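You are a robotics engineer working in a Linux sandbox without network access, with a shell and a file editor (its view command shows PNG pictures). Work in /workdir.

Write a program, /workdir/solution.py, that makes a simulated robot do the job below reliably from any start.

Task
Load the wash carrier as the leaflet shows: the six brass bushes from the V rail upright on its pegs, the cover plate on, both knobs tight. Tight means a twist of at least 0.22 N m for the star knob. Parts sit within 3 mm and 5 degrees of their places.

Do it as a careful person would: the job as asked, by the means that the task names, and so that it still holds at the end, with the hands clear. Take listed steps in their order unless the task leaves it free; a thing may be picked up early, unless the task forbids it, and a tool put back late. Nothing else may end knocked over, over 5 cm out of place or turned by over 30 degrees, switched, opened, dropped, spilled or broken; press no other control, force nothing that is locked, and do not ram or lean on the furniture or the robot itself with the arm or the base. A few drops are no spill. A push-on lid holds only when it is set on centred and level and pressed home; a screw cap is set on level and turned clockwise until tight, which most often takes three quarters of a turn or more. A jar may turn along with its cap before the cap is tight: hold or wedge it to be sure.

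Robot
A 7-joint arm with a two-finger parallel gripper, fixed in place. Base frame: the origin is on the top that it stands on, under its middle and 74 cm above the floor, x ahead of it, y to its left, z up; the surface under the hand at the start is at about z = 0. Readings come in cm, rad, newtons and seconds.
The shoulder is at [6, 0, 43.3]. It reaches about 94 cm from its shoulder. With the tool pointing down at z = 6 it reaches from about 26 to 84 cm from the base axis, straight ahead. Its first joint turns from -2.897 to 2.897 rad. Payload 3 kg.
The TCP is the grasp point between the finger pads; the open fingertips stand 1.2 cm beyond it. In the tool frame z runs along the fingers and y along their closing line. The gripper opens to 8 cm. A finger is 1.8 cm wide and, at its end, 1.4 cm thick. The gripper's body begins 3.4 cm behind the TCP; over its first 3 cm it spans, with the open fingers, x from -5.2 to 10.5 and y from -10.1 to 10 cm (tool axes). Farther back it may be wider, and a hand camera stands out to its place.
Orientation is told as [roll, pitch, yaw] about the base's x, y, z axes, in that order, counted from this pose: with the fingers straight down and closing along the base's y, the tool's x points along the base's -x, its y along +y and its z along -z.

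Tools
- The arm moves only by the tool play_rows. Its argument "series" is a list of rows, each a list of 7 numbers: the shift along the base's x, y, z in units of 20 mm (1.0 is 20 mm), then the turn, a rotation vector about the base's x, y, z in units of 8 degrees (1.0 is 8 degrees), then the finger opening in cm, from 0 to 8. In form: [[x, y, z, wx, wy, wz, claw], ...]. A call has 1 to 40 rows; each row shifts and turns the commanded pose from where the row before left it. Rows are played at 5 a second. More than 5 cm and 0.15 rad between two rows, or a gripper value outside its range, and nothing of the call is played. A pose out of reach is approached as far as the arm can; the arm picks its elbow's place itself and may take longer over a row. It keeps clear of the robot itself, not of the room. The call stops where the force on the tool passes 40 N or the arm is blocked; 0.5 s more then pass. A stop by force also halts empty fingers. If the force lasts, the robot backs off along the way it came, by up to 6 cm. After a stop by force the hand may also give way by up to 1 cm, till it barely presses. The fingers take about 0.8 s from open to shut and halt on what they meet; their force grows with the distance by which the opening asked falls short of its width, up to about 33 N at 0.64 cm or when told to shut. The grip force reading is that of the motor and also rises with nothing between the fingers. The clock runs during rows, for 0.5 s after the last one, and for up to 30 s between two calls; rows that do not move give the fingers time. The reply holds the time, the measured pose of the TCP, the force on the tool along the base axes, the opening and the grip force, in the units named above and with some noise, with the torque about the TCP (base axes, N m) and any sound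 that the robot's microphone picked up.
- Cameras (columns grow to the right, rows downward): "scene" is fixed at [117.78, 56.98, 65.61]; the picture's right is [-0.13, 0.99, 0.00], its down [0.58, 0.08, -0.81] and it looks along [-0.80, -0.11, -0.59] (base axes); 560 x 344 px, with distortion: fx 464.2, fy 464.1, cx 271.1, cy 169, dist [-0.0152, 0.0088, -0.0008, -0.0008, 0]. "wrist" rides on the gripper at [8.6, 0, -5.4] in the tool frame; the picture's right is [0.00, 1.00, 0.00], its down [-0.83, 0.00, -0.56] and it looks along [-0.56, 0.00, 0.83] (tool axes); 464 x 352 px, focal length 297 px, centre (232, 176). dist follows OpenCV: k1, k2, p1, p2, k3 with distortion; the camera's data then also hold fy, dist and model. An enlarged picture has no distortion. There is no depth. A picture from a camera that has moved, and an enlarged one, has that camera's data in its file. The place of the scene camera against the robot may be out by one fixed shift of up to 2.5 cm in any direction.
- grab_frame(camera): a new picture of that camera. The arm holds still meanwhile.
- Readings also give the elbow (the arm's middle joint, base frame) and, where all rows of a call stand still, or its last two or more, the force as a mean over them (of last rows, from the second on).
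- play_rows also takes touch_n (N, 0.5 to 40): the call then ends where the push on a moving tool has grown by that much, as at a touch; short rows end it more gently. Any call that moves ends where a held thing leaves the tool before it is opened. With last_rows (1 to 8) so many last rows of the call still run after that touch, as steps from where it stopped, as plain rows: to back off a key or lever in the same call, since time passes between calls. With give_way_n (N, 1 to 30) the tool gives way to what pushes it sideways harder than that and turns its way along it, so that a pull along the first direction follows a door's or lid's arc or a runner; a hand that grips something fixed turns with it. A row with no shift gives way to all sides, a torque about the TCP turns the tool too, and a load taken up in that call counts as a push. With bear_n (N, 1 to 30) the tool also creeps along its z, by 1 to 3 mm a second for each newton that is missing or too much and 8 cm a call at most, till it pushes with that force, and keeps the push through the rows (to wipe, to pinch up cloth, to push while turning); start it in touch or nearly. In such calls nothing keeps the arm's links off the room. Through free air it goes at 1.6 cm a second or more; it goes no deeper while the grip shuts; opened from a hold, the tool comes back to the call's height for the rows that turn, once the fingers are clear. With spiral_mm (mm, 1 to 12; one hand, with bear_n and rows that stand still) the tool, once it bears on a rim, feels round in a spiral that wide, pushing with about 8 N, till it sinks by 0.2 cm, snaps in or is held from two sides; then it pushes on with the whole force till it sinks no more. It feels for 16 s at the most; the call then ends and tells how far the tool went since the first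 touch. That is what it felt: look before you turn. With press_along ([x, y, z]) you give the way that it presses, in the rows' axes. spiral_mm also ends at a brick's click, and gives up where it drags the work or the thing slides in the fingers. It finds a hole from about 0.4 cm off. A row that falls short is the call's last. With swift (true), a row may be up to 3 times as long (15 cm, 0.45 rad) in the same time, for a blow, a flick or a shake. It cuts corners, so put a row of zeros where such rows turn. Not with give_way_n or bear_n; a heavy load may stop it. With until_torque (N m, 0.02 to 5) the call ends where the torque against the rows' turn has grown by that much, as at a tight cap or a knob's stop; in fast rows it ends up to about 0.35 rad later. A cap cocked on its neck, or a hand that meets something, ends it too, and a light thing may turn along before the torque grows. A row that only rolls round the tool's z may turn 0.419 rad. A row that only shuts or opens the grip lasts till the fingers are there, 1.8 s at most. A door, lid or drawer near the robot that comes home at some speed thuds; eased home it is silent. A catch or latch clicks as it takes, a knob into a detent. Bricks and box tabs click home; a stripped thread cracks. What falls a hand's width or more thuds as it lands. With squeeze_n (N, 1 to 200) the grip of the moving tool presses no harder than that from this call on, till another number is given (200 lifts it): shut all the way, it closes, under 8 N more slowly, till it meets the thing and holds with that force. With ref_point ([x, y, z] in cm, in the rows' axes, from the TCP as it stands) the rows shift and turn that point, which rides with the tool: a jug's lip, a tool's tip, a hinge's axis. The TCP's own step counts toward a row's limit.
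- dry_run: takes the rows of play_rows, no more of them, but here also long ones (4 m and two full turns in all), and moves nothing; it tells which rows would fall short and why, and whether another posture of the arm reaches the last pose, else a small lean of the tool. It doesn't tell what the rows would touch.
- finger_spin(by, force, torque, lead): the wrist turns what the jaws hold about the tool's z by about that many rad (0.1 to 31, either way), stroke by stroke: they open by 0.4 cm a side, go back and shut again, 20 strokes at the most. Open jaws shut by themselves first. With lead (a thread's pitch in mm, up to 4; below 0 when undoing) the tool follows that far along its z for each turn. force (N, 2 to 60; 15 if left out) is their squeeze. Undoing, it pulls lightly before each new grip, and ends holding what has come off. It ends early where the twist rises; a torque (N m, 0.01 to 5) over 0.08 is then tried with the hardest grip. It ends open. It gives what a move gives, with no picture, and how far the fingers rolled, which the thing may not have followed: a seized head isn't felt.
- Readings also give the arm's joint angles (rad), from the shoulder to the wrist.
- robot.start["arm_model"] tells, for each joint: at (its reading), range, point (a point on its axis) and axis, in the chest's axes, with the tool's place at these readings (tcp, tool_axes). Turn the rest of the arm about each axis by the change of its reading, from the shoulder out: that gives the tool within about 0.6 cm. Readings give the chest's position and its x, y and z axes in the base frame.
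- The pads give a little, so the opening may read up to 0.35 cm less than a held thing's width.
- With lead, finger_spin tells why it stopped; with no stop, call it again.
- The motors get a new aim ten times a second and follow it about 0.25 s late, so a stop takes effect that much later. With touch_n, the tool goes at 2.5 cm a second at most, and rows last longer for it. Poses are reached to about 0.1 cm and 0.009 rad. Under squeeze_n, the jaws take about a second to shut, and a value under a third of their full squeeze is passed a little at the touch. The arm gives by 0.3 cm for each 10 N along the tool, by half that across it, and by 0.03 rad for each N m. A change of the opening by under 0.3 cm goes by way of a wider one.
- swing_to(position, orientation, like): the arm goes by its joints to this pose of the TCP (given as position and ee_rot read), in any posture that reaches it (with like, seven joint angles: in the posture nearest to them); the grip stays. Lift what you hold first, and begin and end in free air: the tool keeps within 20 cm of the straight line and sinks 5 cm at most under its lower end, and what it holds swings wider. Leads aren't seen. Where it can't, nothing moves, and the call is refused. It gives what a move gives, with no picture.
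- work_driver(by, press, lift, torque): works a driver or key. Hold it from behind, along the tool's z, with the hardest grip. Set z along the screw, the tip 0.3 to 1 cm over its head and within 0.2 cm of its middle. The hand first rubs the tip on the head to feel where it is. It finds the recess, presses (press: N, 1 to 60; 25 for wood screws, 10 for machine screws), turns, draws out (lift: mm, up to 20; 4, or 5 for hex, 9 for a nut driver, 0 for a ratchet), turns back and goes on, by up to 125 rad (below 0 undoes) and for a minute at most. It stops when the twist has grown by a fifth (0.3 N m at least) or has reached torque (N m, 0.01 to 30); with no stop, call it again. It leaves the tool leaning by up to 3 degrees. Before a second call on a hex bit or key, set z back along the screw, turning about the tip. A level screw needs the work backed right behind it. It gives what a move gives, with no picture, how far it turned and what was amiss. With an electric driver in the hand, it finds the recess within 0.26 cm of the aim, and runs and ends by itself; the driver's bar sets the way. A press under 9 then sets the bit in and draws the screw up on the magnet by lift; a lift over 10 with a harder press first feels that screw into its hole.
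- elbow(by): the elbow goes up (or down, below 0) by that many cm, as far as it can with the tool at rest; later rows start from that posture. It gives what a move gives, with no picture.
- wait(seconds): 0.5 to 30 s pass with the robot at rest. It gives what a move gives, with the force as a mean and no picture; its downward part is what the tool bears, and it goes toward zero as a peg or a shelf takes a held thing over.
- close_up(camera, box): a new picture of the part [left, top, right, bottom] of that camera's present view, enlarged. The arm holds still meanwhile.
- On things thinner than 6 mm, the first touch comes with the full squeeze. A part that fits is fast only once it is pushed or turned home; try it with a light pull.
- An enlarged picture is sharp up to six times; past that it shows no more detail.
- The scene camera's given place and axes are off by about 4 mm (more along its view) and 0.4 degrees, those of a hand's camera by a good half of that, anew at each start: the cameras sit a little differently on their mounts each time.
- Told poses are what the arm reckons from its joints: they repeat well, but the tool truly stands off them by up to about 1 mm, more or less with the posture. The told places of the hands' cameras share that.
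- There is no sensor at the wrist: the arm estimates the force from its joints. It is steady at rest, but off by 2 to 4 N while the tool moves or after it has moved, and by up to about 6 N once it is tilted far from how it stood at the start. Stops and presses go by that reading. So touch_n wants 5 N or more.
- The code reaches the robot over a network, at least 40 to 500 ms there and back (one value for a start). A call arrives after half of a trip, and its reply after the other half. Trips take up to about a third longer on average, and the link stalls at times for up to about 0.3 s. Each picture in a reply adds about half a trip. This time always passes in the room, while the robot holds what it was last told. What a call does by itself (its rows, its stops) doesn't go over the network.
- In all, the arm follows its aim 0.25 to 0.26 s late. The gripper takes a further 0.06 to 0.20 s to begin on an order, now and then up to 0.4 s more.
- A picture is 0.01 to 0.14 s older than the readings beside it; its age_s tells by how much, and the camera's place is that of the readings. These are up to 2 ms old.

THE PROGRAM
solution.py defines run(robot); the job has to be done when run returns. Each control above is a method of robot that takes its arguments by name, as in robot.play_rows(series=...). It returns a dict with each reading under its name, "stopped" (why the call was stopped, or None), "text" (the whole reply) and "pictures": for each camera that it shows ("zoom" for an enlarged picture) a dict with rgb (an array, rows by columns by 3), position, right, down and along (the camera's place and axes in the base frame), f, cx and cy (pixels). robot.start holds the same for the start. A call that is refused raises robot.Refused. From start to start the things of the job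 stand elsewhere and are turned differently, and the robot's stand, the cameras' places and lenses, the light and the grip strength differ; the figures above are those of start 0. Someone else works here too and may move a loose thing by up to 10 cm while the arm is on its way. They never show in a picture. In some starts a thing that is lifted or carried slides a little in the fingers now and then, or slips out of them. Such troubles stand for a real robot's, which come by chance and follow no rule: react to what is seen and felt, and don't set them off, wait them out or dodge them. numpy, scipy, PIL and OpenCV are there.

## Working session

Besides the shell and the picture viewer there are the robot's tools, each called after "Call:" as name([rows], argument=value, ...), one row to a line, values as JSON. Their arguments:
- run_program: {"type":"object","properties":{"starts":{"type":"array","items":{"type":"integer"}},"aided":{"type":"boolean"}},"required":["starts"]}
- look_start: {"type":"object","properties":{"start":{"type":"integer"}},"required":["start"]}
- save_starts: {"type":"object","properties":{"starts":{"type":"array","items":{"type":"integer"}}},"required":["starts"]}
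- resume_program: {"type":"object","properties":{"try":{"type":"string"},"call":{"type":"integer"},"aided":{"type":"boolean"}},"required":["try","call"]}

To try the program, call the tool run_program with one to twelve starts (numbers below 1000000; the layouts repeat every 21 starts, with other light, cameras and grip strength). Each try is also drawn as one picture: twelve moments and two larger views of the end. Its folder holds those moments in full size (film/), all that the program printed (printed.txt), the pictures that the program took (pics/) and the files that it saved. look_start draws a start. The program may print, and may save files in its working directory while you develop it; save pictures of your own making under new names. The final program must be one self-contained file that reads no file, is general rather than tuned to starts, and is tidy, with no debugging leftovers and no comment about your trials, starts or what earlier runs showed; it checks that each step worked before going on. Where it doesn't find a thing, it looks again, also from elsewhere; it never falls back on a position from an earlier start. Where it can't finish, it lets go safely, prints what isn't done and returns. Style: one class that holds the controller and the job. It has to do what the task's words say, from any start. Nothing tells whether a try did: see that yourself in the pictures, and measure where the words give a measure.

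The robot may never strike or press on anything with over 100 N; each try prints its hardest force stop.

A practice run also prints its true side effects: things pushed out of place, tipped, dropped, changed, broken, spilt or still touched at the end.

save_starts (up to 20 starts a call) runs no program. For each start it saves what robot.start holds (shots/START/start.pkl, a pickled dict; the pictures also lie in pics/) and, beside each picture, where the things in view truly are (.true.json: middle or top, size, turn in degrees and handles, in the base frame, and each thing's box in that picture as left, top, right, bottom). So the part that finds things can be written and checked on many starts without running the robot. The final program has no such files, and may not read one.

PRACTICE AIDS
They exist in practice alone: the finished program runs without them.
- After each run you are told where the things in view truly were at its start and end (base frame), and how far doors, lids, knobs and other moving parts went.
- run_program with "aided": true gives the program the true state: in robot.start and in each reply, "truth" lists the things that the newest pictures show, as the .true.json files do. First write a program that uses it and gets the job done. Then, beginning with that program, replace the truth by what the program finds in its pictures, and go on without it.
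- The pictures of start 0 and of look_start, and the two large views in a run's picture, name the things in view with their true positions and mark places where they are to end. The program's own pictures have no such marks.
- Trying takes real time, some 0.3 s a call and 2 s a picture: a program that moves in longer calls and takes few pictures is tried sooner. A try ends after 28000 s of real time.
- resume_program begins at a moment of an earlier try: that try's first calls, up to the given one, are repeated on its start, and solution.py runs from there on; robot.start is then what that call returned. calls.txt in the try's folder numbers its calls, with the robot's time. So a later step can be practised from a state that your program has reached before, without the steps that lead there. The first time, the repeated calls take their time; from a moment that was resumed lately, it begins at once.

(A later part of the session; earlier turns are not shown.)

```bash
cd /workdir && cat src/10_arm.py
```

```text
class CarrierLoader:
    """The controller and the job."""

    def __init__(self, robot):
        self.robot = robot
        self.load_arm_model(robot.start)
        self.opening = 8.0
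        self.holding, self.held, self.load = None, None, np.zeros((0, 3))
        self.note(robot.start)
        self.gain, self.mount, self.calibrated = np.ones(3, np.float32), np.eye(4), False
        self.view = self.as_view(robot.start['pictures']['wrist'])
        self.camera_on_tool = inverse(self.tool) @ self.view['told']
        self.rail = self.carrier = self.cover = self.leaflet = None
        self.bushes, self.knobs, self.clutter, self.false_knobs = [], [], None, []
        self.mat, self.good_places = np.zeros(CHART.shape[:2], bool), {'bush': [], 'knob': []}
        self.filled, self.knobs_on, self.tips = [], [], {}
        self.parking_tries, self.cover_on, self.tight = 3, False, False

    # ------------------------------------------------------------------ the arm's model

    def load_arm_model(self, start):
        model = start['arm_model']
        chest = pose(start['chest position'], np.array(start['chest axes']).T)
        self.model_angles = np.array(model['at'])
        self.low, self.high = np.array(model['range']).T
        self.joint_points = place(chest, model['point'])
        self.joint_axes = unit(np.array(model['axis']) @ chest[:3, :3].T)
        self.model_tool = chest @ pose(model['tcp'], Rotation.from_matrix(np.array(model['tool_axes']).T).as_matrix())
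        self.shoulder = self.joint_points[0]
        self.wrist_on_tool = place(inverse(self.model_tool), self.joint_points[4])
        camera = pose((9.4, 0, -6.8), turn((0, 1, 0), -34 * DEG))
        self.hand_body = np.vstack([
            shell((-1.9, -10.1, -5.0), (1.9, 10.1, -3.4)), shell((-2.8, -10.2, -11.5), (2.8, 10.2, -6.5), 1.5),
            shell((-5.3, -2.2, -8.3), (-2.9, 2.2, -4.4)), place(camera, shell((-1.3,) * 3, (1.3,) * 3)),
            np.linspace((3, 0, -9), (8, 0, -7), 6), shell((-4.3, -9.3, -15.5), (4.3, 0, -11.5), 2.0),
            ring(4.6, -11.4, 16)])

    def chain(self, postures):
        """For each posture: the tool's pose, a point on each joint's axis, and the axes."""
        count = len(postures)
        rotation, offset = np.tile(np.eye(3), (count, 1, 1)), np.zeros((count, 3))
        points, axes = np.empty((count, 7, 3)), np.empty((count, 7, 3))
        for joint, (point, axis) in enumerate(zip(self.joint_points, self.joint_axes)):
            points[:, joint], axes[:, joint] = rotation @ point + offset, rotation @ axis
            angle = (postures[:, joint] - self.model_angles[joint])[:, None, None]
            cross = np.cross(np.eye(3), axis)
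            rotation = rotation @ (np.eye(3) + np.sin(angle) * cross + (1 - np.cos(angle)) * (cross @ cross))
            offset = points[:, joint] - rotation @ point
        moved = np.tile(np.eye(4), (count, 1, 1))
        moved[:, :3, :3], moved[:, :3, 3] = rotation, offset
        return moved @ self.model_tool, points, axes

    def solve(self, targets, seeds, rounds=40, relax=True):
        """Postures for the target poses, each found from its seed, and which of them get there."""
        postures = np.array(seeds, float)
        middle, half = (self.high + self.low) / 2, (self.high - self.low) / 2
        for step in range(rounds + 1):
            tools, points, axes = self.chain(postures)
            error = np.c_[(targets[:, :3, 3] - tools[:, :3, 3]) / 30,
                          Rotation.from_matrix(targets[:, :3, :3] @ tools[:, :3, :3].transpose(0, 2, 1)).as_rotvec()]
            if step == rounds:
                return postures, np.abs(error).max(1) < 1e-3
            rates = np.concatenate([np.cross(axes, tools[:, None, :3, 3] - points) / 30, axes], 2)
            spread = rates @ np.linalg.inv(rates.transpose(0, 2, 1) @ rates + 2e-3 * np.eye(6))
            change = (spread @ error[..., None])[..., 0]
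            if relax and step < rounds - 8:
                wish = -np.sign(postures - middle) * np.maximum(np.abs(postures - middle) - (half - 0.45), 0)
                wish[:, 2] -= 0.15 * postures[:, 2]
                change += wish - (spread @ (rates.transpose(0, 2, 1) @ wish[..., None]))[..., 0]
            change *= np.minimum(1, 0.4 / (np.abs(change).max(1, keepdims=True) + 1e-9))
            postures = np.clip(postures + change, self.low + 0.03, self.high - 0.03)

    def seeds(self, target):
        """Some postures from which to look for a way to reach a pose."""
        offset = target[:3, 3] - self.shoulder
        bearing = np.arctan2(offset[1], offset[0])
        twist = wrap(bearing - np.arctan2(-target[0, 1], target[1, 1]) + 0.8) - 0.8
        reach = np.clip((np.hypot(*offset[:2]) - 30) / 50, 0, 1)
        plain = np.array([bearing, 0.2 + reach, 0, 2.6 - 1.6 * reach, 0, 0.6, twist])
        found = [self.joints, plain]
        for side in (-1, 1):
            for roll in (1.3, 2.4):
                seed = plain + side * np.array([-0.3, 0, 0.3, 0, roll, 0, 0])
                seed[6] = wrap(twist - side * roll + 0.8) - 0.8
                found.append(seed)
        return np.clip(found, self.low + 0.2, self.high - 0.2)

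    # ------------------------------------------------------------------ clearances

    def solids(self, without=()):
        """All that the hand has to keep clear of, but for the things named.

        The 'bush' and the 'knob' are those that are next in turn: the first of their lists.
        """
        base = pose()
        found = []
        if 'stand' not in without:
            found += [block(base, (-22, -13.5, 7), (15, 23.5, 10)), post(base, (0, 0), 11.5, 0, 7),
                      post(base, self.shoulder[:2], 8.0, 10, 50), post(base, (-18, 16), 5, 10, 110),
                      block(base, (-10, -10, 10), (8, 10, 20))]
        if 'table' not in without:
            found.append(block(base, (-200, -200, -50), (200, 200, 0)))
            if self.rail is not None:
                found.append(block(self.rail, (-200, WALL_DISTANCE, 0), (200, 200, 200)))
        if 'clutter' not in without:
            found += self.clutter or []
        if self.rail is not None and 'rail' not in without:
            found += [block(self.rail, (-RAIL_HALF_LENGTH, -4, 0), (RAIL_HALF_LENGTH, 4, 1.0)),
                      block(self.rail, (-RAIL_HALF_LENGTH, -2.35, 0), (RAIL_HALF_LENGTH, 2.35, 4.2))]
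            found += [block(self.rail, (end - 0.3, -2, 0), (end + 0.3, 2, 4.55)) for end in (-23.9, 23.9)]
        if self.leaflet is not None:
            board = self.leaflet @ pose(rotation=turn((1, 0, 0), -LEAFLET_LEAN))
            found.append(block(board, (-LEAFLET_HALF_WIDTH, 0, 0), (LEAFLET_HALF_WIDTH, 4, LEAFLET_LENGTH)))
            found.append(block(self.leaflet, (-LEAFLET_HALF_WIDTH, 9, 0), (LEAFLET_HALF_WIDTH, 19.5, 15)))
        if self.carrier is not None and 'carrier' not in without:
            found.append(block(self.carrier, (*np.negative(CARRIER_HALF), 0), (*CARRIER_HALF, CARRIER_TOP)))
            if 'pegs' not in without:
                found += [post(self.carrier, peg, PEG_RADIUS, 0, PEG_TOP) for peg in PEGS]
        if self.carrier is not None and 'loaded' not in without:
            found += [post(self.carrier, PEGS[peg], BUSH_RADIUS, CARRIER_TOP, COVER_SEAT) for peg in self.filled]
        if self.carrier is not None and 'studs' not in without:
            found += [post(self.carrier, stud, STUD_RADIUS + 0.2, CARRIER_TOP, STUD_TOP) for stud in STUDS]
            found += [post(self.carrier, STUDS[stud], KNOB_RADIUS, COVER_SEAT, STUD_TOP + 1) for stud in self.knobs_on]
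        if self.cover is not None and self.holding != 'cover':
            if 'plate' not in without:
                found.append(block(self.cover, (*np.negative(COVER_HALF), 0), (*COVER_HALF, COVER_THICKNESS)))
            if 'handle' not in without:
                found.append(block(self.cover, (*np.negative(HANDLE_HALF), 0), (*HANDLE_HALF, HANDLE_TOP)))
        found += [post(bush, (0, 0), BUSH_RADIUS, -BUSH_LENGTH / 2, BUSH_LENGTH / 2)
                  for bush in self.bushes['bush' in without:]]
        found += [post(knob, (0, 0), KNOB_RADIUS, 0, KNOB_HEIGHT) for knob in self.knobs['knob' in without:]]
        return found

    @staticmethod
    def fingers(opening):
        half = opening / 2
        one = np.vstack([shell((-0.95, half, -0.6), (0.95, half + 1.45, 1.2), 0.5),
                         shell((-1.0, half + 0.8, -1.6), (1.0, half + 2.0, -0.6)),
                         shell((-1.05, half + 1.2, -3.4), (1.05, half + 2.6, -1.9))])
        return np.vstack([one, one * (1, -1, 1)])

    def room(self, tools, points, solids):
        """For each tool pose, the least distance between points that ride with the tool and the solids."""
        tools = np.asarray(tools)
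        reach = np.linalg.norm(points, axis=1).max() + 4
        near = [solid for solid in solids if distance_to([solid], tools[:, :3, 3]).min() < reach]
        return np.concatenate([
            distance_to(near, points @ part[:, :3, :3].transpose(0, 2, 1) + part[:, None, :3, 3]).min(1)
            for part in np.array_split(tools, len(tools) // 50 + 1)])

    def arm_room(self, postures, solids):
        """For each posture, the least distance between the arm's links and the solids or the upper arm."""
        tools, points, axes = self.chain(postures)
        elbow, wrist, tcp, along = points[:, 3], points[:, 4], tools[:, :3, 3], tools[:, :3, 2]
        balls = np.stack([elbow, (elbow + wrist) / 2, wrist, wrist + 5 * axes[:, 5], wrist - 5 * axes[:, 5],
                          tcp - 15 * along, tcp - 20 * along, tcp - 25 * along], 1)
        radii = np.array([8, 6.5, 6, 5, 5, 4.6, 4.8, 4.8])
        outer = (distance_to(solids, balls) - radii).min(1)
        upper = self.shoulder + np.linspace(0, 0.7, 5)[:, None, None] * (points[:, 2] - self.shoulder)
        inner = np.linalg.norm(balls[None, :, 2:] - upper[:, :, None], axis=3) - radii[2:] - 6.5
        return np.minimum(outer, inner.min((0, 2)))

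    def stretch(self, tools):
        """For each tool pose, how far from the shoulder the wrist has to be."""
        along = tools[..., :3, 2]
        way = self.shoulder - tools[..., :3, 3] - self.wrist_on_tool[2] * along
        aside = np.linalg.norm(np.cross(way, along), axis=-1) - np.hypot(*self.wrist_on_tool[:2])
        return np.hypot(aside, (way * along).sum(-1))

    def strain(self, postures):
        """A cost for postures near the joints' ends or full stretch, with the elbow aside or the wrist turned over."""
        margin = np.minimum(postures - self.low, self.high - postures)
        return (12 * (np.maximum(0.35 - margin, 0) ** 2).sum(1) + 0.4 * postures[:, 2] ** 2
                + 3 * np.maximum(0.9 - postures[:, 3], 0) + 5 * np.maximum(0.25 - postures[:, 5], 0)
                + 1.5 * np.maximum(np.abs(postures[:, 4]) - 1.6, 0))

    # ------------------------------------------------------------------ planning

    def plans(self, options, opening, without=(), load=None, least=0.15, keep=60):
        """The options that the arm can carry out, the best first.

        An option is a dict with its 'cost' and its 'poses': the first is where the arm swings to, the others follow
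        in straight lines. Each plan gains 'posture' (at the first pose) and 'room'.
        """
        if not options:
            return []
        solids, all_solids = self.solids(without), self.solids({'bush', 'knob'}.intersection(without))
        ways = np.array([[between(a, b, share) for a, b in zip(option['poses'], option['poses'][1:])
                          for share in (0.0, 0.45, 0.75)] + [option['poses'][-1]] for option in options])
        count, length = ways.shape[:2]
        tips = self.fingers(opening) if load is None else np.vstack([self.fingers(opening), load])
        tip_room = self.room(ways.reshape(-1, 4, 4), tips, solids).reshape(count, length).min(1)
        body_room = self.room(ways[:, -1], self.hand_body, all_solids)
        good = np.flatnonzero(np.minimum(tip_room, body_room) > least)
        if len(good):
            body_room[good] = self.room(ways[good].reshape(-1, 4, 4), self.hand_body,
                                        all_solids).reshape(-1, length).min(1)
        room = np.minimum(tip_room, body_room)
        costs = (np.array([option['cost'] for option in options]) + 4 * np.maximum(0.8 - tip_room, 0)
                 + 3 * np.maximum(1.2 - body_room, 0))
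        order = [index for index in np.argsort(costs) if room[index] > least]
        found = []
        for first in range(0, len(order), keep):
            batch = order[first:first + keep]
            seeds = np.array([self.seeds(ways[index, -1]) for index in batch])
            owner = np.repeat(batch, seeds.shape[1])
            postures, reached = self.solve(ways[owner, -1], seeds.reshape(-1, 7))
            owner, postures = owner[reached], postures[reached]
            strain = np.zeros(len(owner))
            for step in range(length - 1, -1, -1):
                if not len(owner):
                    break
                postures, reached = self.solve(ways[owner, step], postures, 10, relax=False)
                clear = self.arm_room(postures, all_solids)
                strain = np.maximum(strain, self.strain(postures) + 0.7 * np.maximum(4 - clear, 0))
                reached &= clear > 1.0
                owner, postures, strain = owner[reached], postures[reached], strain[reached]
            total = costs[owner] + strain + 0.25 * np.linalg.norm(postures - self.joints, axis=1)
            for index in set(owner):
                best = np.flatnonzero(owner == index)[total[owner == index].argmin()]
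                found.append({**options[index], 'posture': postures[best], 'room': room[index], 'cost': total[best]})
            if found and first + keep < len(order):
                if min(plan['cost'] for plan in found) < costs[order[first + keep]] + 1:
                    break
        return sorted(found, key=lambda plan: plan['cost'])

    def swing_is_clear(self, start, end, solids, points, tight_ends):
        """Whether the arm can go from one posture to another by its joints.

        The ends that are marked as tight may lie nearer to things than the rest of the way.
        """
        postures = np.linspace(start, end, int(np.abs(end - start).max() / 0.05) + 4)
        tools = self.chain(postures)[0]
        ends = tools[[0, -1], :3, 3]
        distances = np.linalg.norm(tools[:, None, :3, 3] - np.linspace(*ends, 30), axis=2)
        if distances.min(1).max() > 17 or tools[:, 2, 3].min() < ends[:, 2].min() - 4:
            return False
        for room, wanted in ((self.arm_room(postures, solids), 2.0), (self.room(tools, points, solids), 3.0)):
            for index in np.array([0, -1])[list(tight_ends)]:
                wanted = np.minimum(wanted, room[index] - 0.3 + 0.08 * distances[:, index])
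            if (room < wanted).any():
                return False
        return True

    def route(self, goal):
        """The postures by way of which the arm gets to a posture, or None."""
        solids = self.solids()
        points = np.vstack([self.hand_body[::3], self.fingers(self.opening)[::3], self.load])
        if self.swing_is_clear(self.joints, goal, solids, points, (True, True)):
            return [goal]
        ends = np.array([self.joints, goal])
        stops = []
        for posture, tool in zip([*ends, ends.mean(0)], self.chain(np.vstack([ends, ends.mean(0)]))[0]):
            outward = unit((tool[:3, 3] - self.shoulder) * (1, 1, 0))
            radius = np.hypot(*(tool[:3, 3] - self.shoulder)[:2])
            for rise in (0, 6, 13, 22):
                target = shifted(tool, UP * rise + outward * np.clip(50 - radius, -rise, rise))
                stop, reached = self.solve(target[None], posture[None], 20, relax=False)
                if reached[0] and self.arm_room(stop, solids)[0] > 2:
                    stops.append(stop[0])
            bearing = np.arctan2(outward[1], outward[0])
            twist = np.clip(posture[4] + posture[6], self.low[6] + 0.2, self.high[6] - 0.2)
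            stops += [np.array([bearing, -0.1, 0, 2.2, *wrist])
                      for wrist in ((0, 1.0, posture[6]), (0, 0.3, twist), posture[4:] * (1, 0.3, 1))]
        nodes = [self.joints, goal, *stops]
        queue, done = [(0.0, [0])], set()
        while queue:
            queue.sort(key=lambda item: item[0] + np.abs(nodes[item[1][-1]] - goal).max())
            cost, way = queue.pop(0)
            last = way[-1]
            if last in done or (last and not self.swing_is_clear(nodes[way[-2]], nodes[last], solids, points,
                                                                 (way[-2] == 0, last == 1))):
                continue
            if last == 1:
                return [nodes[index] for index in way[1:]]
            done.add(last)
            queue += [(cost + 0.6 + np.abs(nodes[last] - node).max(), way + [index])
                      for index, node in enumerate(nodes) if index not in done]
        return None

    # ------------------------------------------------------------------ moving

    def note(self, reply):
        """Takes over the readings of a reply."""
        self.reply = reply
        self.tool = pose(reply['position'], Rotation.from_euler('xyz', reply['ee_rot']).as_matrix() @ TOOL_DOWN)
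        self.joints = np.array(reply['joint angles'])
        self.gap = reply['finger_gap']
        self.force = np.array(reply['wrist_force'])
        self.stopped = reply['stopped']
        if self.holding and self.gap < 0.6 * WIDTH[self.holding]:
            lost, self.holding, self.held, self.load = self.holding, None, None, np.zeros((0, 3))
            raise RuntimeError(f'the {lost} slipped out of the fingers')

    def swing(self, goal):
        """Swings to a posture through free air, by rows where the robot won't swing; tells whether it got there."""
        for stop in self.route(goal) or []:
            way = self.chain(np.linspace(self.joints, stop, int(np.abs(stop - self.joints).max() / 0.4) + 3))[0]
            angles = Rotation.from_matrix(way[-1, :3, :3] @ TOOL_DOWN).as_euler('xyz')
            try:
                self.note(self.robot.swing_to(position=way[-1, :3, 3].tolist(), orientation=angles.tolist(),
                                              like=stop.tolist()))
            except self.robot.Refused:
                if not self.in_reach(way[1:]):
                    return False
                self.move(*way[1:], speed=15.0)
            self.need(not self.stopped, f'a swing was stopped ({self.stopped})')
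        distance, angle = apart(self.tool, self.chain(goal[None])[0][0])
        return distance < 1.0 and angle < 0.05

    def in_reach(self, poses):
        """Whether the robot agrees to go through the poses from where it stands."""
        return 'would fall short' not in self.robot.dry_run(series=self.rows(poses, 25.0, 1.5)[:40])['text']

    def rows(self, poses, speed=10.0, spin=0.55):
        """Rows that lead through poses in straight lines, at a speed in cm/s and a rate of turn in rad/s."""
        rows, last = [], self.tool
        for target in poses:
            distance, angle = apart(last, target)
            count = int(np.ceil(5 * max(distance / speed, angle / spin, 0.01)))
            shift = (target[:3, 3] - last[:3, 3]) / 2
            twist = Rotation.from_matrix(target[:3, :3] @ last[:3, :3].T).as_rotvec() / (8 * DEG)
            shares = np.r_[0.4, np.ones(count - 1), 0.6] if count > 1 else np.ones(1)
            rows += [[*(shift * share).tolist(), *(twist * share).tolist(), self.opening]
                     for share in shares / shares.sum()]
            last = target
        return rows

    def play(self, rows, **options):
        """Plays rows; tells whether all of them ran."""
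        for first in range(0, len(rows), 40):
            self.note(self.robot.play_rows(series=rows[first:first + 40], **options))
            if self.stopped:
                return False
        return True

    def move(self, *poses, speed=10.0, spin=0.55, **options):
        """Moves in straight lines; tells whether the tool got to the last pose."""
        ran = self.play(self.rows(poses, speed, spin), **options)
        distance, angle = apart(self.tool, poses[-1])
        return ran and distance < 0.5 and angle < 0.04

    def grip(self, opening, **options):
        self.opening = float(opening)
        self.play([[0.0] * 6 + [self.opening]], **options)

    def go(self, plans, tries=6):
        """Swings to the first plan's start from which the robot agrees to do the rest; gives that plan or None."""
        for plan in plans[:tries]:
            if self.swing(plan['posture']) and (len(plan['poses']) == 1 or self.in_reach(plan['poses'][1:])):
                return plan
        return None

    @staticmethod
    def need(condition, setback):
        """Ends the present step with a setback unless the condition holds."""
        if not condition:
            raise RuntimeError(setback)
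```

```bash
cd /workdir && cat src/20_vision.py
```

```text
    # ------------------------------------------------------------------ pictures

    def as_view(self, picture):
        axes = Rotation.from_matrix(np.c_[picture['right'], picture['down'], picture['along']]).as_matrix()
        view = {'rgb': picture['rgb'].astype(np.float32) * self.gain, 'told': pose(picture['position'], axes),
                'focal': picture['f'], 'centre': np.array([picture['cx'], picture['cy']]) - 0.5,
                'open': np.ones(picture['rgb'].shape[:2], np.float32)}
        half = self.gap / 2
        parts = [((-1.3, half - 0.2, -0.9), (1.3, half + 1.8, 1.5)), ((-1.4, half + 0.5, -1.6), (1.4, half + 2.3, -0.4)),
                 ((-1.4, half + 0.7, -3.6), (1.4, half + 3.0, -1.6))]
        view['open'] = self.uncovered(view, [block(self.tool @ pose(rotation=turn(UP, side)), *part)
                                             for part in parts for side in (0, np.pi)])
        return view

    def picture(self):
        self.view = self.as_view(self.robot.grab_frame(camera='wrist')['pictures']['wrist'])
        return self.view

    def close_up(self, target, radius):
        """An enlarged picture of what lies within a radius of a point."""
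        plain = {**self.view, 'told': self.tool @ self.camera_on_tool}
        size = np.array(plain['rgb'].shape[1::-1])
        depth = place(inverse(self.eye(plain)), target)[2]
        half = np.clip(plain['focal'] * radius / depth * size / size[1], size / 12, size / 2)
        middle = np.clip(self.project(plain, target), half, size - half)
        box = np.r_[middle - half, middle + half].round().astype(int).tolist()
        return self.as_view(self.robot.close_up(camera='wrist', box=box)['pictures']['zoom'])

    def balance(self, view):
        """Sets the colour gains by the table's green mat, for this picture and those to come."""
        red, green, blue = np.moveaxis(view['rgb'], 2, 0)
        mat = (greenness(view['rgb']) > 0.13) & (green > 1.07 * np.maximum(red, blue)) & (view['open'] > 0)
        if mat.mean() > 0.1:
            mat &= green > 0.85 * np.percentile(green[mat], 70)
            gain = MAT_COLOUR / np.median(view['rgb'][mat], 0)
            view['rgb'], self.gain = view['rgb'] * gain, self.gain * gain
        return view

    def eye(self, view):
        """Where the camera truly was, as far as its mount has been calibrated."""
        return view['told'] @ self.mount

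    def project(self, view, points, eye=None):
        local = place(inverse(self.eye(view) if eye is None else eye), points)
        return local[..., :2] / np.maximum(local[..., 2:], 0.05) * view['focal'] + view['centre']

    @staticmethod
    def sample(image, pixels):
        """An image's values at pixel positions; zero outside it."""
        maps = np.clip(pixels, -9, 9999).reshape(-1, 2).astype(np.float32)
        count = len(maps)
        maps = np.pad(maps, ((0, -count % 512 if count else 512), (0, 0))).reshape(-1, 512, 2)
        values = cv2.remap(image, maps, None, cv2.INTER_LINEAR)
        return values.reshape(-1, *image.shape[2:])[:count].reshape(*pixels.shape[:-1], *image.shape[2:])

    def uncovered(self, view, solids):
        """The mask of the pixels that neither the fingers nor the solids cover."""
        mask = view['open'].copy()
        for solid in solids:
            corners = corners_of(solid)
            ahead = place(inverse(self.eye(view)), corners)[:, 2] > 1.0
            if ahead.sum() > 2:
                outline = cv2.convexHull(np.clip(self.project(view, corners[ahead]), -3e4, 3e4).round().astype(np.int32))
                cv2.fillConvexPoly(mask, outline, 0)
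        return mask

    def in_sight(self, view, points, solids=()):
        """Which points the picture shows, with neither the fingers nor one of the solids in front of them."""
        seen = self.sample(view['open'], self.project(view, points)) > 0.99
        if len(solids) and seen.any():
            way = self.eye(view)[:3, 3] - points[seen]
            steps = np.minimum(np.r_[np.arange(0.7, 12, 0.7), np.arange(12, 40, 2.0)],
                               np.linalg.norm(way, axis=1)[:, None])
            seen[seen] = distance_to(solids, points[seen][:, None] + steps[..., None] * unit(way)[:, None]).min(1) > 0.25
        return seen

    def look_options(self, target, distance, headings, slants, cost):
        """Poses from which the wrist camera sees a point a little above its picture's middle.

        A slant is the angle between the line of sight and the vertical; each heading costs that much more than the
        one before it.
        """
        sight = self.camera_on_tool[:3, :3] @ unit((0, -0.12, 1))
        own_slant = np.arctan2(-sight[0], sight[2])
        options = []
        for order, heading in enumerate(headings):
            for rank, slant in enumerate(slants):
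                rotation = tool_pose((0, 0, 0), heading, slant - own_slant)[:3, :3]
                position = target - rotation @ (sight * distance + self.camera_on_tool[:3, 3])
                options.append({'cost': cost * order + 0.7 * rank, 'poses': [pose(position, rotation)]})
        return options

    def look_from(self, target, distance, headings=None, slants=(0.0, 15 * DEG, 30 * DEG), cost=0.0):
        """Takes the wrist camera to where it sees a point; gives the picture, or None if there is no such place."""
        headings = np.arange(8) * np.pi / 4 if headings is None else headings
        options = self.look_options(np.asarray(target, float), distance, headings, slants, cost)
        return self.picture() if self.go(self.plans(options, self.opening, load=self.load, least=2.0)) else None

    # ------------------------------------------------------------------ matching shapes

    def chart(self, views, height, wanted, unwanted=None, solids=()):
        """A map of the table at a height: 1 for one kind of surface, -1 for another (or any other), else 0."""
        total = weight = 0
        for view in views:
            classes, seen = colour_classes(view['rgb']), self.uncovered(view, solids)
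            against = 1 - classes[wanted] if unwanted is None else classes[unwanted]
            pixels = self.project(view, CHART + UP * height)
            total = total + self.sample((classes[wanted] - against) * seen, pixels)
            weight = weight + self.sample(seen, pixels)
        return total / np.maximum(weight, 1)

    @staticmethod
    def match(chart, half, radius, rim, allowed=True):
        """The pose at which a rounded rectangle stands out best from a rim around it, and how well, up to 1."""
        steps = span(np.ceil(np.hypot(*half) + radius + rim), CELL)
        cells = np.stack(np.meshgrid(steps, steps, 0.0, indexing='ij'), -1)[:, :, 0]
        best = None, -1.0
        for yaw in np.linspace(0, np.pi, int(3 * max(half)) + 1, endpoint=False):
            distance = distance_to([(flat(0, 0, yaw), np.array([*half, 9.0]), radius)], cells)
            inside, outside = distance < 0, (distance > CELL) & (distance < rim)
            scores = cv2.filter2D(chart, -1, (inside / inside.sum() - outside / outside.sum()) / 2) * allowed
            cell = np.unravel_index(scores.argmax(), scores.shape)
            if scores[cell] > best[1]:
                best = flat(*CHART[cell][:2], yaw), scores[cell]
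        return best

    def best_of(self, views, parts, frames, depth, cap=50.0, prices=0.0):
        """Of several poses, the one with the greatest step in shade across a thing's outline, and that step, up to 1.

        `parts` pairs outlines with the shades that fall across them; an outline gives the edge points, in the thing's
        axes, that a camera at some point sees. With no shade, any step in colour counts. The step is taken a depth
        inside and outside the outline. Each pose's price is taken off its score.
        """
        scores = -prices
        for outline, shade in parts:
            total = count = sought = 0
            for view in views:
                edge = outline(place(inverse(frames[len(frames) // 2]), self.eye(view)[:3, 3]))
                sides = (edge[:, None, :3] + depth * np.array([[-1], [1]]) * edge[:, None, 6:]).reshape(-1, 3)
                pixels = self.project(view, sides @ frames[:, :3, :3].transpose(0, 2, 1) + frames[:, None, :3, 3])
                image = cv2.GaussianBlur(view['rgb'], (0, 0), 1.0)
                values = self.sample(image if shade is None else shade(image), pixels)
                steps = values[:, 0::2] - values[:, 1::2]
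                seen = self.sample(view['open'], pixels) > 0.99
                seen = seen[:, 0::2] & seen[:, 1::2]
                steps = np.linalg.norm(steps, axis=2) if shade is None else steps
                total, count = total + (np.clip(steps / cap, -1, 1) * seen).sum(1), count + seen.sum(1)
                sought = max(sought, len(edge))
            scores = scores + total / np.maximum(count, max(0.25 * sought, 0.8 * count.max(), 8)) / len(parts)
        return frames[scores.argmax()], scores.max()

    def find_edges(self, view, edge, shade, reach):
        """Looks across an edge, given in the base frame, for where the shade falls most steeply.

        With no shade, any step in colour counts. Gives the pixels, the directions across, and the steps' heights.
        """
        pixels = self.project(view, edge[:, :3])
        along = unit(self.project(view, edge[:, :3] + 0.01 * edge[:, 3:6]) - pixels + 1e-12)
        across = along[:, ::-1] * (1, -1)
        across *= np.where((across * (self.project(view, edge[:, :3] + 0.01 * edge[:, 6:]) - pixels)).sum(1) < 0,
                           -1, 1)[:, None]
        offsets = np.arange(-reach - 2, reach + 2.1, 0.5)
        spots = (pixels[:, None, None] + offsets[None, :, None, None] * across[:, None, None]
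                 + np.array([-1.0, 0, 1])[None, None, :, None] * along[:, None, None])
        colours = self.sample(view['rgb'], spots).mean(2)
        if shade is None:
            fall = np.linalg.norm(ndimage.gaussian_filter1d(colours, 1.5, 1, 1), axis=2)
        else:
            fall = -ndimage.gaussian_filter1d(shade(colours), 1.5, 1, 1)
        rows = np.arange(len(fall))
        peak = (fall * np.exp(-0.35 * (offsets / reach) ** 2))[:, 3:-3].argmax(1) + 3
        for _ in range(2):
            peak = np.clip(peak + np.sign(fall[rows, peak + 1] - fall[rows, peak - 1]).astype(int)
                           * (np.maximum(fall[rows, peak + 1], fall[rows, peak - 1]) > fall[rows, peak]),
                           2, len(offsets) - 3)
        before, top, after = (fall[rows, peak + step] for step in (-1, 0, 1))
        fine = np.clip((after - before) / np.maximum(4 * top - 2 * before - 2 * after, 1e-6), -0.5, 0.5)
        usable = self.sample(view['open'], spots[:, [0, -1], 1]).min(1) > 0.99
        return (pixels + (offsets[peak] + 0.5 * fine)[:, None] * across, across,
                np.where(usable & (top >= np.maximum(before, after)), 6 * top, 0.0))

    def fit(self, views, parts, frame, doubt, reaches, solids=(), mount_doubt=(0,) * 6):
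        """Moves a thing's outline onto the edges in the pictures.

        `doubt` tells by how much the thing may be off along and about its axes; `reaches` are the search widths in cm,
        round by round. With a `mount_doubt` the camera's mount is fitted too. Gives the pose and the share of the
        outline that lies on edges.
        """
        doubt = np.r_[doubt, mount_doubt].astype(float)
        free, values = doubt > 0, np.zeros(12)
        share = 0.0
        for reach in reaches:
            found, sought = [], 0
            for view, (outline, shade) in itertools.product(views, parts):
                now, seen = frame @ nudge(values), {**view, 'told': view['told'] @ nudge(values[6:])}
                local = outline(place(inverse(now), self.eye(seen)[:3, 3]))
                local = local[self.in_sight(seen, place(now, local[:, :3]), solids)]
                if len(local) < 3:
                    continue
                edge = np.c_[place(now, local[:, :3]), local[:, 3:6] @ now[:3, :3].T, local[:, 6:] @ now[:3, :3].T]
                scale = view['focal'] / np.median(place(inverse(self.eye(seen)), edge[:, :3])[:, 2])
                pixels, across, height = self.find_edges(seen, edge, shade, max(2.0, round(reach * scale)))
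                good = height > 10
                sought += len(local)
                found.append((view, local[good, :3], pixels[good], across[good], max(0.5, 0.025 * scale)))
            if sum(len(item[1]) for item in found) < 10:
                return frame, 0.0

            def misses(guess):
                values[free] = guess * doubt[free]
                now, mount = frame @ nudge(values), nudge(values[6:]) @ self.mount
                return np.concatenate([
                    ((self.project(view, place(now, points), view['told'] @ mount) - pixels) * across).sum(1) / slack
                    for view, points, pixels, across, slack in found] + [guess])

            result = least_squares(misses, values[free] / doubt[free], loss='cauchy', f_scale=max(1.0, 4 * reach),
                                   max_nfev=12)
            share = (np.abs(misses(result.x)[:-free.sum()]) < 2).sum() / sought
        if share > 0.7:
            self.mount = nudge(values[6:]) @ self.mount
        return frame @ nudge(values), share

    # ------------------------------------------------------------------ outlines, as seen from a point

    @staticmethod
    def turned_away(edge, eye):
        """The part of a top edge below which the wall faces away from the camera."""
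        return edge[((eye - edge[:, :3]) * edge[:, 6:]).sum(1) < 0.3]

    def carrier_outline(self, eye):
        return self.turned_away(polygon_edge(rectangle(CARRIER_HALF), CARRIER_TOP, 0.5, 0.6), eye)

    def cover_outline(self, eye):
        edges = [polygon_edge(rectangle(COVER_HALF), COVER_THICKNESS, 0.5, 0.6)]
        edges += [circle_edge(COVER_HOLE, COVER_THICKNESS, peg, 24, hole=True) for peg in PEGS]
        return self.turned_away(np.vstack(edges), eye)

    @staticmethod
    def leaflet_outline(_eye):
        edge = polygon_edge(rectangle((LEAFLET_HALF_WIDTH, LEAFLET_LENGTH / 2)) + (0, LEAFLET_LENGTH / 2), 0, 1.5, 1)
        return (edge[edge[:, 1] < 20].reshape(-1, 3) @ turn((1, 0, 0), np.pi / 2 - LEAFLET_LEAN).T).reshape(-1, 9)

    @staticmethod
    def rim_outline(eye):
        """The outer and the inner edge of a bush's end face, the one toward its z."""
        edges = []
        for radius, side in ((BUSH_RADIUS, 1), (BUSH_BORE, -1)):
            edge = circle_edge(radius, BUSH_LENGTH / 2 - BUSH_CHAMFER, count=48, hole=side < 0)
            chamfer_hidden = ((eye - edge[:, :3]) * (edge[:, 6:] + UP)).sum(1) < 0
            edge[chamfer_hidden, :3] += BUSH_CHAMFER * (UP - edge[chamfer_hidden, 6:])
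            edges.append(edge)
        return np.vstack(edges)

    @staticmethod
    def bore_outline(eye):
        """The far end of a bush's bore, as far as it shows through the near end."""
        edge = circle_edge(BUSH_BORE, BUSH_CHAMFER - BUSH_LENGTH / 2, count=48)
        way = eye - edge[:, :3]
        at_rim = edge[:, :3] + way * (BUSH_LENGTH - 2 * BUSH_CHAMFER) / way[:, 2:]
        return edge[np.hypot(*at_rim[:, :2].T) < BUSH_BORE - 0.2]

    @staticmethod
    def flank_outline(eye, half_length=BUSH_LENGTH / 2):
        """The silhouette of a bush."""
        bearing = np.arctan2(eye[1], eye[0])
        opening = np.arccos(min(BUSH_RADIUS / np.hypot(*eye[:2]), 1.0))
        edges = []
        for angle in (bearing - opening, bearing + opening):
            outward = np.array([np.cos(angle), np.sin(angle), 0])
            points = outward * BUSH_RADIUS + UP * span(half_length - 0.4, 0.35)[:, None]
            edges.append(np.c_[points, np.tile(np.r_[UP, outward], (len(points), 1))])
        for end in (-1, 1):
            edge = circle_edge(BUSH_RADIUS, end * (half_length - BUSH_CHAMFER), count=36)
            wall_shows = ((eye - edge[:, :3]) * edge[:, 6:]).sum(1) > 0
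            face_shows = end * eye[2] > half_length
            if not face_shows:
                edge[:, 6:] = UP * end
            edges.append(edge[wall_shows != face_shows])
        return np.vstack(edges)

    def stud_outline(self, eye):
        """The silhouette of a stud's end; its tip is at the origin."""
        sides = np.outer((-1, 1), unit(np.cross(UP, eye)))
        flanks = [np.r_[side * STUD_RADIUS - UP * depth, UP, side] for side in sides for depth in np.arange(0.3, 1.1, 0.1)]
        return np.vstack([flanks, self.turned_away(circle_edge(STUD_RADIUS, -0.13), eye)])

    @staticmethod
    def hole_outline(_eye):
        """The mouth of a knob's hole."""
        return circle_edge(KNOB_HOLE, KNOB_HEIGHT, count=24)

    @staticmethod
    def star_outline(_eye):
        """The edge of a knob's top face; its points lie on its x."""
        corners = ring(1.0, 0.0, 24)[:, :2] * np.tile(KNOB_PROFILE, 6)[:, None]
        return polygon_edge(corners, KNOB_HEIGHT, 9, 0.14)
```

```bash
cd /workdir && cat src/30_find.py
```

```text
    # ------------------------------------------------------------------ finding things

    def find_rail(self):
        """Looks round from high up for the row of bushes and the carrier; the rail's y points away from the carrier."""
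        offset = self.tool[:3, 3] - self.shoulder
        views = []
        for bearing in np.arctan2(offset[1], offset[0]) + np.array([0, -0.7, 0.7, -1.4, 1.4, -2.1, 2.1]):
            target = place(flat(*self.shoulder[:2], bearing), (44, 0, 0))
            view = self.look_from(target, 62, bearing + np.array([1, -1, 0]) * np.pi / 2, (0, 10 * DEG), 0.5)
            if view is None:
                continue
            views.append(self.balance(view))
            row, row_score = self.match(self.chart(views, RAIL_AXIS_HEIGHT, 'brass'), (3 * BUSH_PITCH - 0.5, 2.4), 0, 3)
            carrier, carrier_score = self.match(self.chart(views, CARRIER_TOP, 'white', 'mat'), CARRIER_HALF, 0, 2.5)
            if row_score > 0.4 and carrier_score > 0.5:
                self.rail = row if place(inverse(row), carrier[:3, 3])[1] < 0 else row @ flat(0, 0, np.pi)
                return views
        raise RuntimeError('the rail and the carrier were not found')

    def survey(self):
        """Looks at the table from above, from more places while something is missing, and notes what is where."""
        self.move(shifted(self.tool, UP * max(0.0, min(42 - self.tool[2, 3], 10))), speed=15.0)
        views = self.find_rail() if self.rail is None else []
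        outward = np.sign(place(inverse(self.rail), self.shoulder)[0]) * -1
        across = yaw_of(self.rail) + np.array([1, -1, 0, 2]) * np.pi / 2
        places = [(-14, -5), (28, -5), (-18, 12), (14, 10), (5, -22), (46, -12), (-34, -18)]
        for count, (along, aside) in enumerate(places):
            view = self.look_from(place(self.rail, (outward * along, aside, 0)), 58, across, cost=1.0)
            if view is not None:
                views.append(self.balance(view))
            if count and views:
                if not self.calibrated:
                    self.fit_rail(views)
                if self.read_table(views):
                    break
        self.need(self.carrier is not None and self.cover is not None, 'the carrier or the cover was not found')
        if not self.calibrated:
            self.calibrate()
            self.fit_rail(views)
            self.read_table(views)

    def read_table(self, views):
        """Notes what the pictures show; tells whether all that is needed next was among it."""
        self.find_leaflet(views)
        found = self.find_cover(views) & self.find_carrier(views)
        if not found:
            return False
        self.find_bushes(views)
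        self.find_knobs(views)
        self.find_free_table(views)
        if len(self.filled) + len(self.bushes) < len(PEGS):
            self.find_stray_bushes(views)
        return len(self.filled) + len(self.bushes) >= len(PEGS) and len(self.knobs) + len(self.knobs_on) >= len(STUDS)

    def fit_rail(self, views):
        row = lying(*self.rail[:2, 3], yaw_of(self.rail), RAIL_AXIS_HEIGHT)
        outline = functools.partial(self.flank_outline, half_length=2.5 * BUSH_PITCH + BUSH_LENGTH / 2)
        row, _ = self.best_of(views, [(outline, goldness)],
                              spread(row, span(1, 0.25), [0], span(2, 0.5), [0], span(0.04, 0.01)), 0.4)
        row, _ = self.fit(views, [(outline, goldness)], row, (1, 0, 1, 0, 0.05, 0), (0.6, 0.4))
        self.rail = flat(*row[:2, 3], np.arctan2(row[1, 2], row[0, 2]))

    def find_leaflet(self, views):
        """Finds the leaflet's stand behind the rail; if it doesn't show, it is taken to stand close behind it."""
        frames = spread(self.rail @ pose((0, 16, 0)), span(20, 2), span(12, 1.2), [0], [0], [0], span(0.44, 0.04))
        leaflet, score = self.best_of(views, [(self.leaflet_outline, whiteness)], frames, 1.2, 60.0)
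        if score > 0.4:
            self.leaflet, _ = self.fit(views, [(self.leaflet_outline, whiteness)], leaflet, (2, 2, 0, 0, 0, 0.1),
                                       (1.5, 0.7))
        elif self.leaflet is None:
            self.leaflet = self.rail @ pose((0, 5, 0))

    def find_cover(self, views):
        """Finds the cover, on the table or higher up, and notes whether it is seated on the carrier."""
        best, best_share = None, 0.45
        for height in (0.0, COVER_SEAT, 4.0):
            cover, score = self.match(self.chart(views, height + COVER_THICKNESS, 'blue'), COVER_HALF, 0, 2.5)
            if score > 0.4 and best_share < 0.7:
                cover, share = self.fit_cover(views, shifted(cover, UP * height), height > 0, (1.5, 0.8, 0.4))
                if share > best_share:
                    best, best_share = cover, share
        if best is not None:
            self.cover = best
        return best is not None

    def fit_cover(self, views, cover, raised, reaches=(0.8, 0.4, 0.2)):
        doubt = (1, 1, 1, 0.1, 0.1, 0.1) if raised else (1, 1, 0, 0, 0, 0.1)
        return self.fit(views, [(self.cover_outline, blueness)], cover, doubt, reaches,
                        [block(cover, (*np.negative(HANDLE_HALF), 0.8), (*HANDLE_HALF, HANDLE_TOP))])

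    def find_carrier(self, views):
        """Finds the carrier, by the cover where that lies on it."""
        covered = self.cover is not None and self.cover[2, 3] > COVER_SEAT - 1.0
        if covered:
            carrier = level(self.cover)
        else:
            carrier, score = self.match(self.chart(views, CARRIER_TOP, 'white', 'mat'), CARRIER_HALF, 0, 2.5)
            if score < 0.35:
                return False
        before = self.rail if self.carrier is None else self.carrier
        carrier = flat(*carrier[:2, 3], yaw_of(before) + wrap(yaw_of(carrier) - yaw_of(before), np.pi))
        seated = covered and self.is_seated(self.cover)
        if seated or self.carrier is None or not covered:
            self.carrier = carrier
        self.cover_on = seated
        return covered or self.fit_carrier(views, (1.2, 0.6, 0.3))

    def fit_carrier(self, views, reaches=(0.6, 0.3, 0.2), hidden_by=(), mount_doubt=(0,) * 6):
        """Corrects the carrier's place by its outline; tells whether the outline was found."""
        carrier, share = self.fit(views, [(self.carrier_outline, whiteness)], self.carrier, (1, 1, 0, 0, 0, 0.1), reaches,
                                  self.solids(('table', 'carrier')) + list(hidden_by), mount_doubt)
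        if share > 0.55:
            self.carrier = carrier
        return share > 0.55

    def calibrate(self):
        """Finds how the wrist camera sits on its mount, from pictures of the carrier taken from all sides."""
        middle, views = place(self.carrier, (0, 0, CARRIER_TOP)), []
        for side, distance, slant in ((1, 29, 0), (0, 33, 25), (-1, 27, 0), (2, 30, 20)):
            views.append(self.look_from(middle, distance, [yaw_of(self.carrier) + side * np.pi / 2],
                                        np.array([slant, slant + 10, slant - 12]) * DEG))
        views = [view for view in views if view is not None]
        self.need(len(views) > 1, 'the camera could not be taken round the carrier')
        shares = [self.fit([view], [(self.carrier_outline, whiteness)], self.carrier, (0.3, 0.3, 0.3, 0, 0, 0.01),
                           (0.8, 0.4, 0.3))[1] for view in views]
        self.need(min(shares) > 0.5, 'the carrier has been moved')
        self.need(self.fit_carrier(views, (0.8, 0.4, 0.2, 0.2), mount_doubt=(0.2,) * 3 + (0.004,) * 3),
                  'the carrier has been moved')
        self.calibrated = True

    def seat(self, peg):
        """The pose of a bush on a peg."""
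        return self.carrier @ pose((*PEGS[peg], CARRIER_TOP + BUSH_LENGTH / 2))

    def find_bushes(self, views):
        """Notes which pegs bear a bush and where bushes lie in the rail."""
        if self.cover[2, 3] < COVER_SEAT - 1.0:
            self.filled = [peg for peg in range(len(PEGS)) if self.bears_bush(views, peg)]
        along = span(RAIL_HALF_LENGTH, 0.2)
        points = place(self.rail, np.stack(np.meshgrid(along, span(1.6, 0.4), RAIL_AXIS_HEIGHT + 0.6), -1)[:, :, 0])
        brass = np.ones(len(along))
        for view in views:
            pixels = self.project(view, points)
            seen = self.sample(view['open'], pixels).min(0) > 0.99
            values = np.sort(self.sample(colour_classes(view['rgb'])['brass'], pixels), 0)[-3]
            brass = np.where(seen, np.minimum(brass, values), brass)
        stretches, _ = ndimage.label(ndimage.binary_closing(np.pad(brass > 0.4, 20), np.ones(13))[20:-20])
        self.bushes = []
        for (stretch,) in ndimage.find_objects(stretches):
            start, end = along[stretch][[0, -1]]
            count = int(round((end - start + 0.5) / BUSH_PITCH))
            for middle in (start + end) / 2 + BUSH_PITCH * (np.arange(count) - (count - 1) / 2):
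                self.bushes.append(lying(*place(self.rail, (middle, 0, 0))[:2], yaw_of(self.rail), RAIL_AXIS_HEIGHT))
        self.bushes.sort(key=lambda bush: -np.linalg.norm(bush[:3, 3] - self.shoulder))

    def bears_bush(self, views, peg):
        """Whether the rim of a bush shows where it would be on a peg."""
        rim = place(self.seat(peg), ring((BUSH_RADIUS + BUSH_BORE) / 2, BUSH_LENGTH / 2))
        views = [view for view in views if self.in_sight(view, rim).mean() > 0.8]
        if not views:
            return peg in self.filled
        view = max(views, key=lambda one: unit(self.eye(one)[:3, 3] - rim.mean(0))[2])
        brass = self.sample(colour_classes(view['rgb'])['brass'], self.project(view, rim))
        return brass[self.in_sight(view, rim)].mean() > (0.3 if peg in self.filled else 0.65)

    def find_stray_bushes(self, views):
        """Takes a closer look at brass that shows neither in the rail nor on the pegs."""
        grown = [(frame, half + 0.6, radius) for frame, half, radius in self.solids(('table', 'carrier', 'rail', 'plate'))]
        brass = ndimage.uniform_filter(np.maximum(self.chart(views, 4.0, 'brass', 'mat', grown), 0), 11)
        brass *= np.linalg.norm((CHART - self.shoulder)[..., :2], axis=2) < 88
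        for _ in range(3):
            cell = np.unravel_index(brass.argmax(), brass.shape)
            if brass[cell] < 0.08 or len(self.filled) + len(self.bushes) >= len(PEGS):
                return
            brass *= np.linalg.norm(CHART - CHART[cell], axis=2) > 6.5
            view = self.look_from(CHART[cell] + UP * 4, 30)
            bush = None if view is None else self.recognise_bush(view, CHART[cell])
            if bush is not None and all(apart(bush, other)[0] > 4 for other in self.bushes):
                self.bushes.insert(0, bush)

    def recognise_bush(self, view, spot):
        """The pose of a bush that stands or lies near a spot, or None."""
        floor = CARRIER_TOP * (distance_to([block(self.carrier, (*np.negative(CARRIER_HALF), -1), (*CARRIER_HALF, 1))],
                                           spot[None])[0] < 0)
        steps = span(3.5, 0.25)
        upright, rim_score = self.best_of([view], [(self.rim_outline, shine)],
                                          spread(pose(spot + UP * (floor + BUSH_LENGTH / 2)), steps, steps), 0.25)
        if rim_score > 0.55:
            return self.fit([view], [(self.rim_outline, shine)], upright, (1, 1, 0, 0, 0, 0), (0.3, 0.2))[0]
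        steps = span(3.2, 0.4)
        bush, score = max((self.best_of([view], [(self.flank_outline, goldness)],
                                        spread(lying(*spot[:2], yaw, floor + BUSH_RADIUS), steps, [0], steps), 0.6)
                           for yaw in np.arange(0, 180, 7.5) * DEG), key=lambda found: found[1])
        if score > 0.5:
            return self.fit([view], [(self.flank_outline, goldness)], bush, (1, 0, 1, 0, 0.2, 0), (0.6, 0.4))[0]
        return None

    def within_bench(self):
        """For each cell of the chart, how far it lies inside the outline round all that stands on the table."""
        feet = [corners_of(solid) for solid in self.solids(('table', 'clutter', 'stand'))]
        hull = cv2.convexHull(((np.vstack([ring(10.0), *feet]) - CHART[0, 0])[:, 1::-1] / CELL).round().astype(np.int32))
        inside = cv2.fillConvexPoly(np.zeros(CHART.shape[:2], np.uint8), hull, 1)
        return CELL * (cv2.distanceTransform(inside, cv2.DIST_L2, 3) - cv2.distanceTransform(1 - inside, cv2.DIST_L2, 3))

    def find_knobs(self, views):
        """Notes dark round spots on the mat as knobs; each is checked from close by before it is gripped."""
        self.knobs = []
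        dark = self.chart(views, 1.6, 'dark', 'mat', self.solids(('table', 'clutter')))
        allowed = self.within_bench() > -14
        for _ in range(len(STUDS) - len(self.knobs_on)):
            for other in [knob[:3, 3] for knob in self.knobs] + self.false_knobs:
                allowed &= np.linalg.norm(CHART - other, axis=2) > 3.0
            knob, score = self.match(dark, (0, 0), 1.7, 1.8, allowed)
            if score > 0.4:
                self.knobs.append(knob)

    def find_free_table(self, views):
        """Notes where the bare mat shows, and, the first time, what else lies about."""
        solids = self.solids(('table', 'clutter'))
        mat = self.chart(views, 0.0, 'mat', solids=solids)
        self.mat = mat > 0
        if self.clutter is None:
            grown = [(frame, half + 1.0, radius) for frame, half, radius in solids]
            other = (self.chart(views, 1.5, 'mat', solids=grown) < -0.3) & (self.chart(views, 1.5, 'dark', solids=grown) < 0)
            blobs, count = ndimage.label(ndimage.binary_opening(ndimage.binary_closing(other, iterations=2), iterations=2))
            self.clutter = []
            for label in range(1, count + 1):
                centre, size, angle = cv2.minAreaRect(CHART[blobs == label][:, :2].astype(np.float32))
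                if min(size) > 2.5 and max(size) < 35 and np.linalg.norm(centre - self.shoulder[:2]) < 100:
                    half = np.array(size) / 2 + 0.5
                    self.clutter.append(block(flat(*centre, angle * DEG), (*-half, 0), (*half, 5.5)))

    def free_spots(self, radius):
        """Places on the bare mat with that much room round them, each with a cost, the best first."""
        bare = CELL * cv2.distanceTransform(ndimage.binary_closing(self.mat).astype(np.uint8), cv2.DIST_L2, 5)
        reach = np.linalg.norm((CHART - self.shoulder)[..., :2], axis=2)
        inside = self.within_bench()
        usable = (bare > radius) & (inside > -3) & (reach > 22) & (reach < 77)
        spots = CHART[usable]
        room = np.minimum(distance_to(self.solids(('table',)), spots + UP * 0.4), bare[usable] + 1.0) - radius
        costs = (0.35 * np.maximum(5 - room, 0) + 0.2 * np.maximum(2 - inside[usable], 0)
                 + 0.04 * np.maximum(np.abs(reach[usable] - 50) - 14, 0)
                 + 0.02 * np.linalg.norm(spots - self.carrier[:3, 3], axis=1)
                 + 1.0 * (place(inverse(self.rail), spots)[:, 1] > 0))
        costs[room < 1.2] = np.inf
        found = []
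        while len(found) < 24 and np.isfinite(costs).any():
            best = costs.argmin()
            found.append((spots[best, :2], costs[best]))
            costs[np.linalg.norm(spots - spots[best], axis=1) < 3.2] = np.inf
        return found
```

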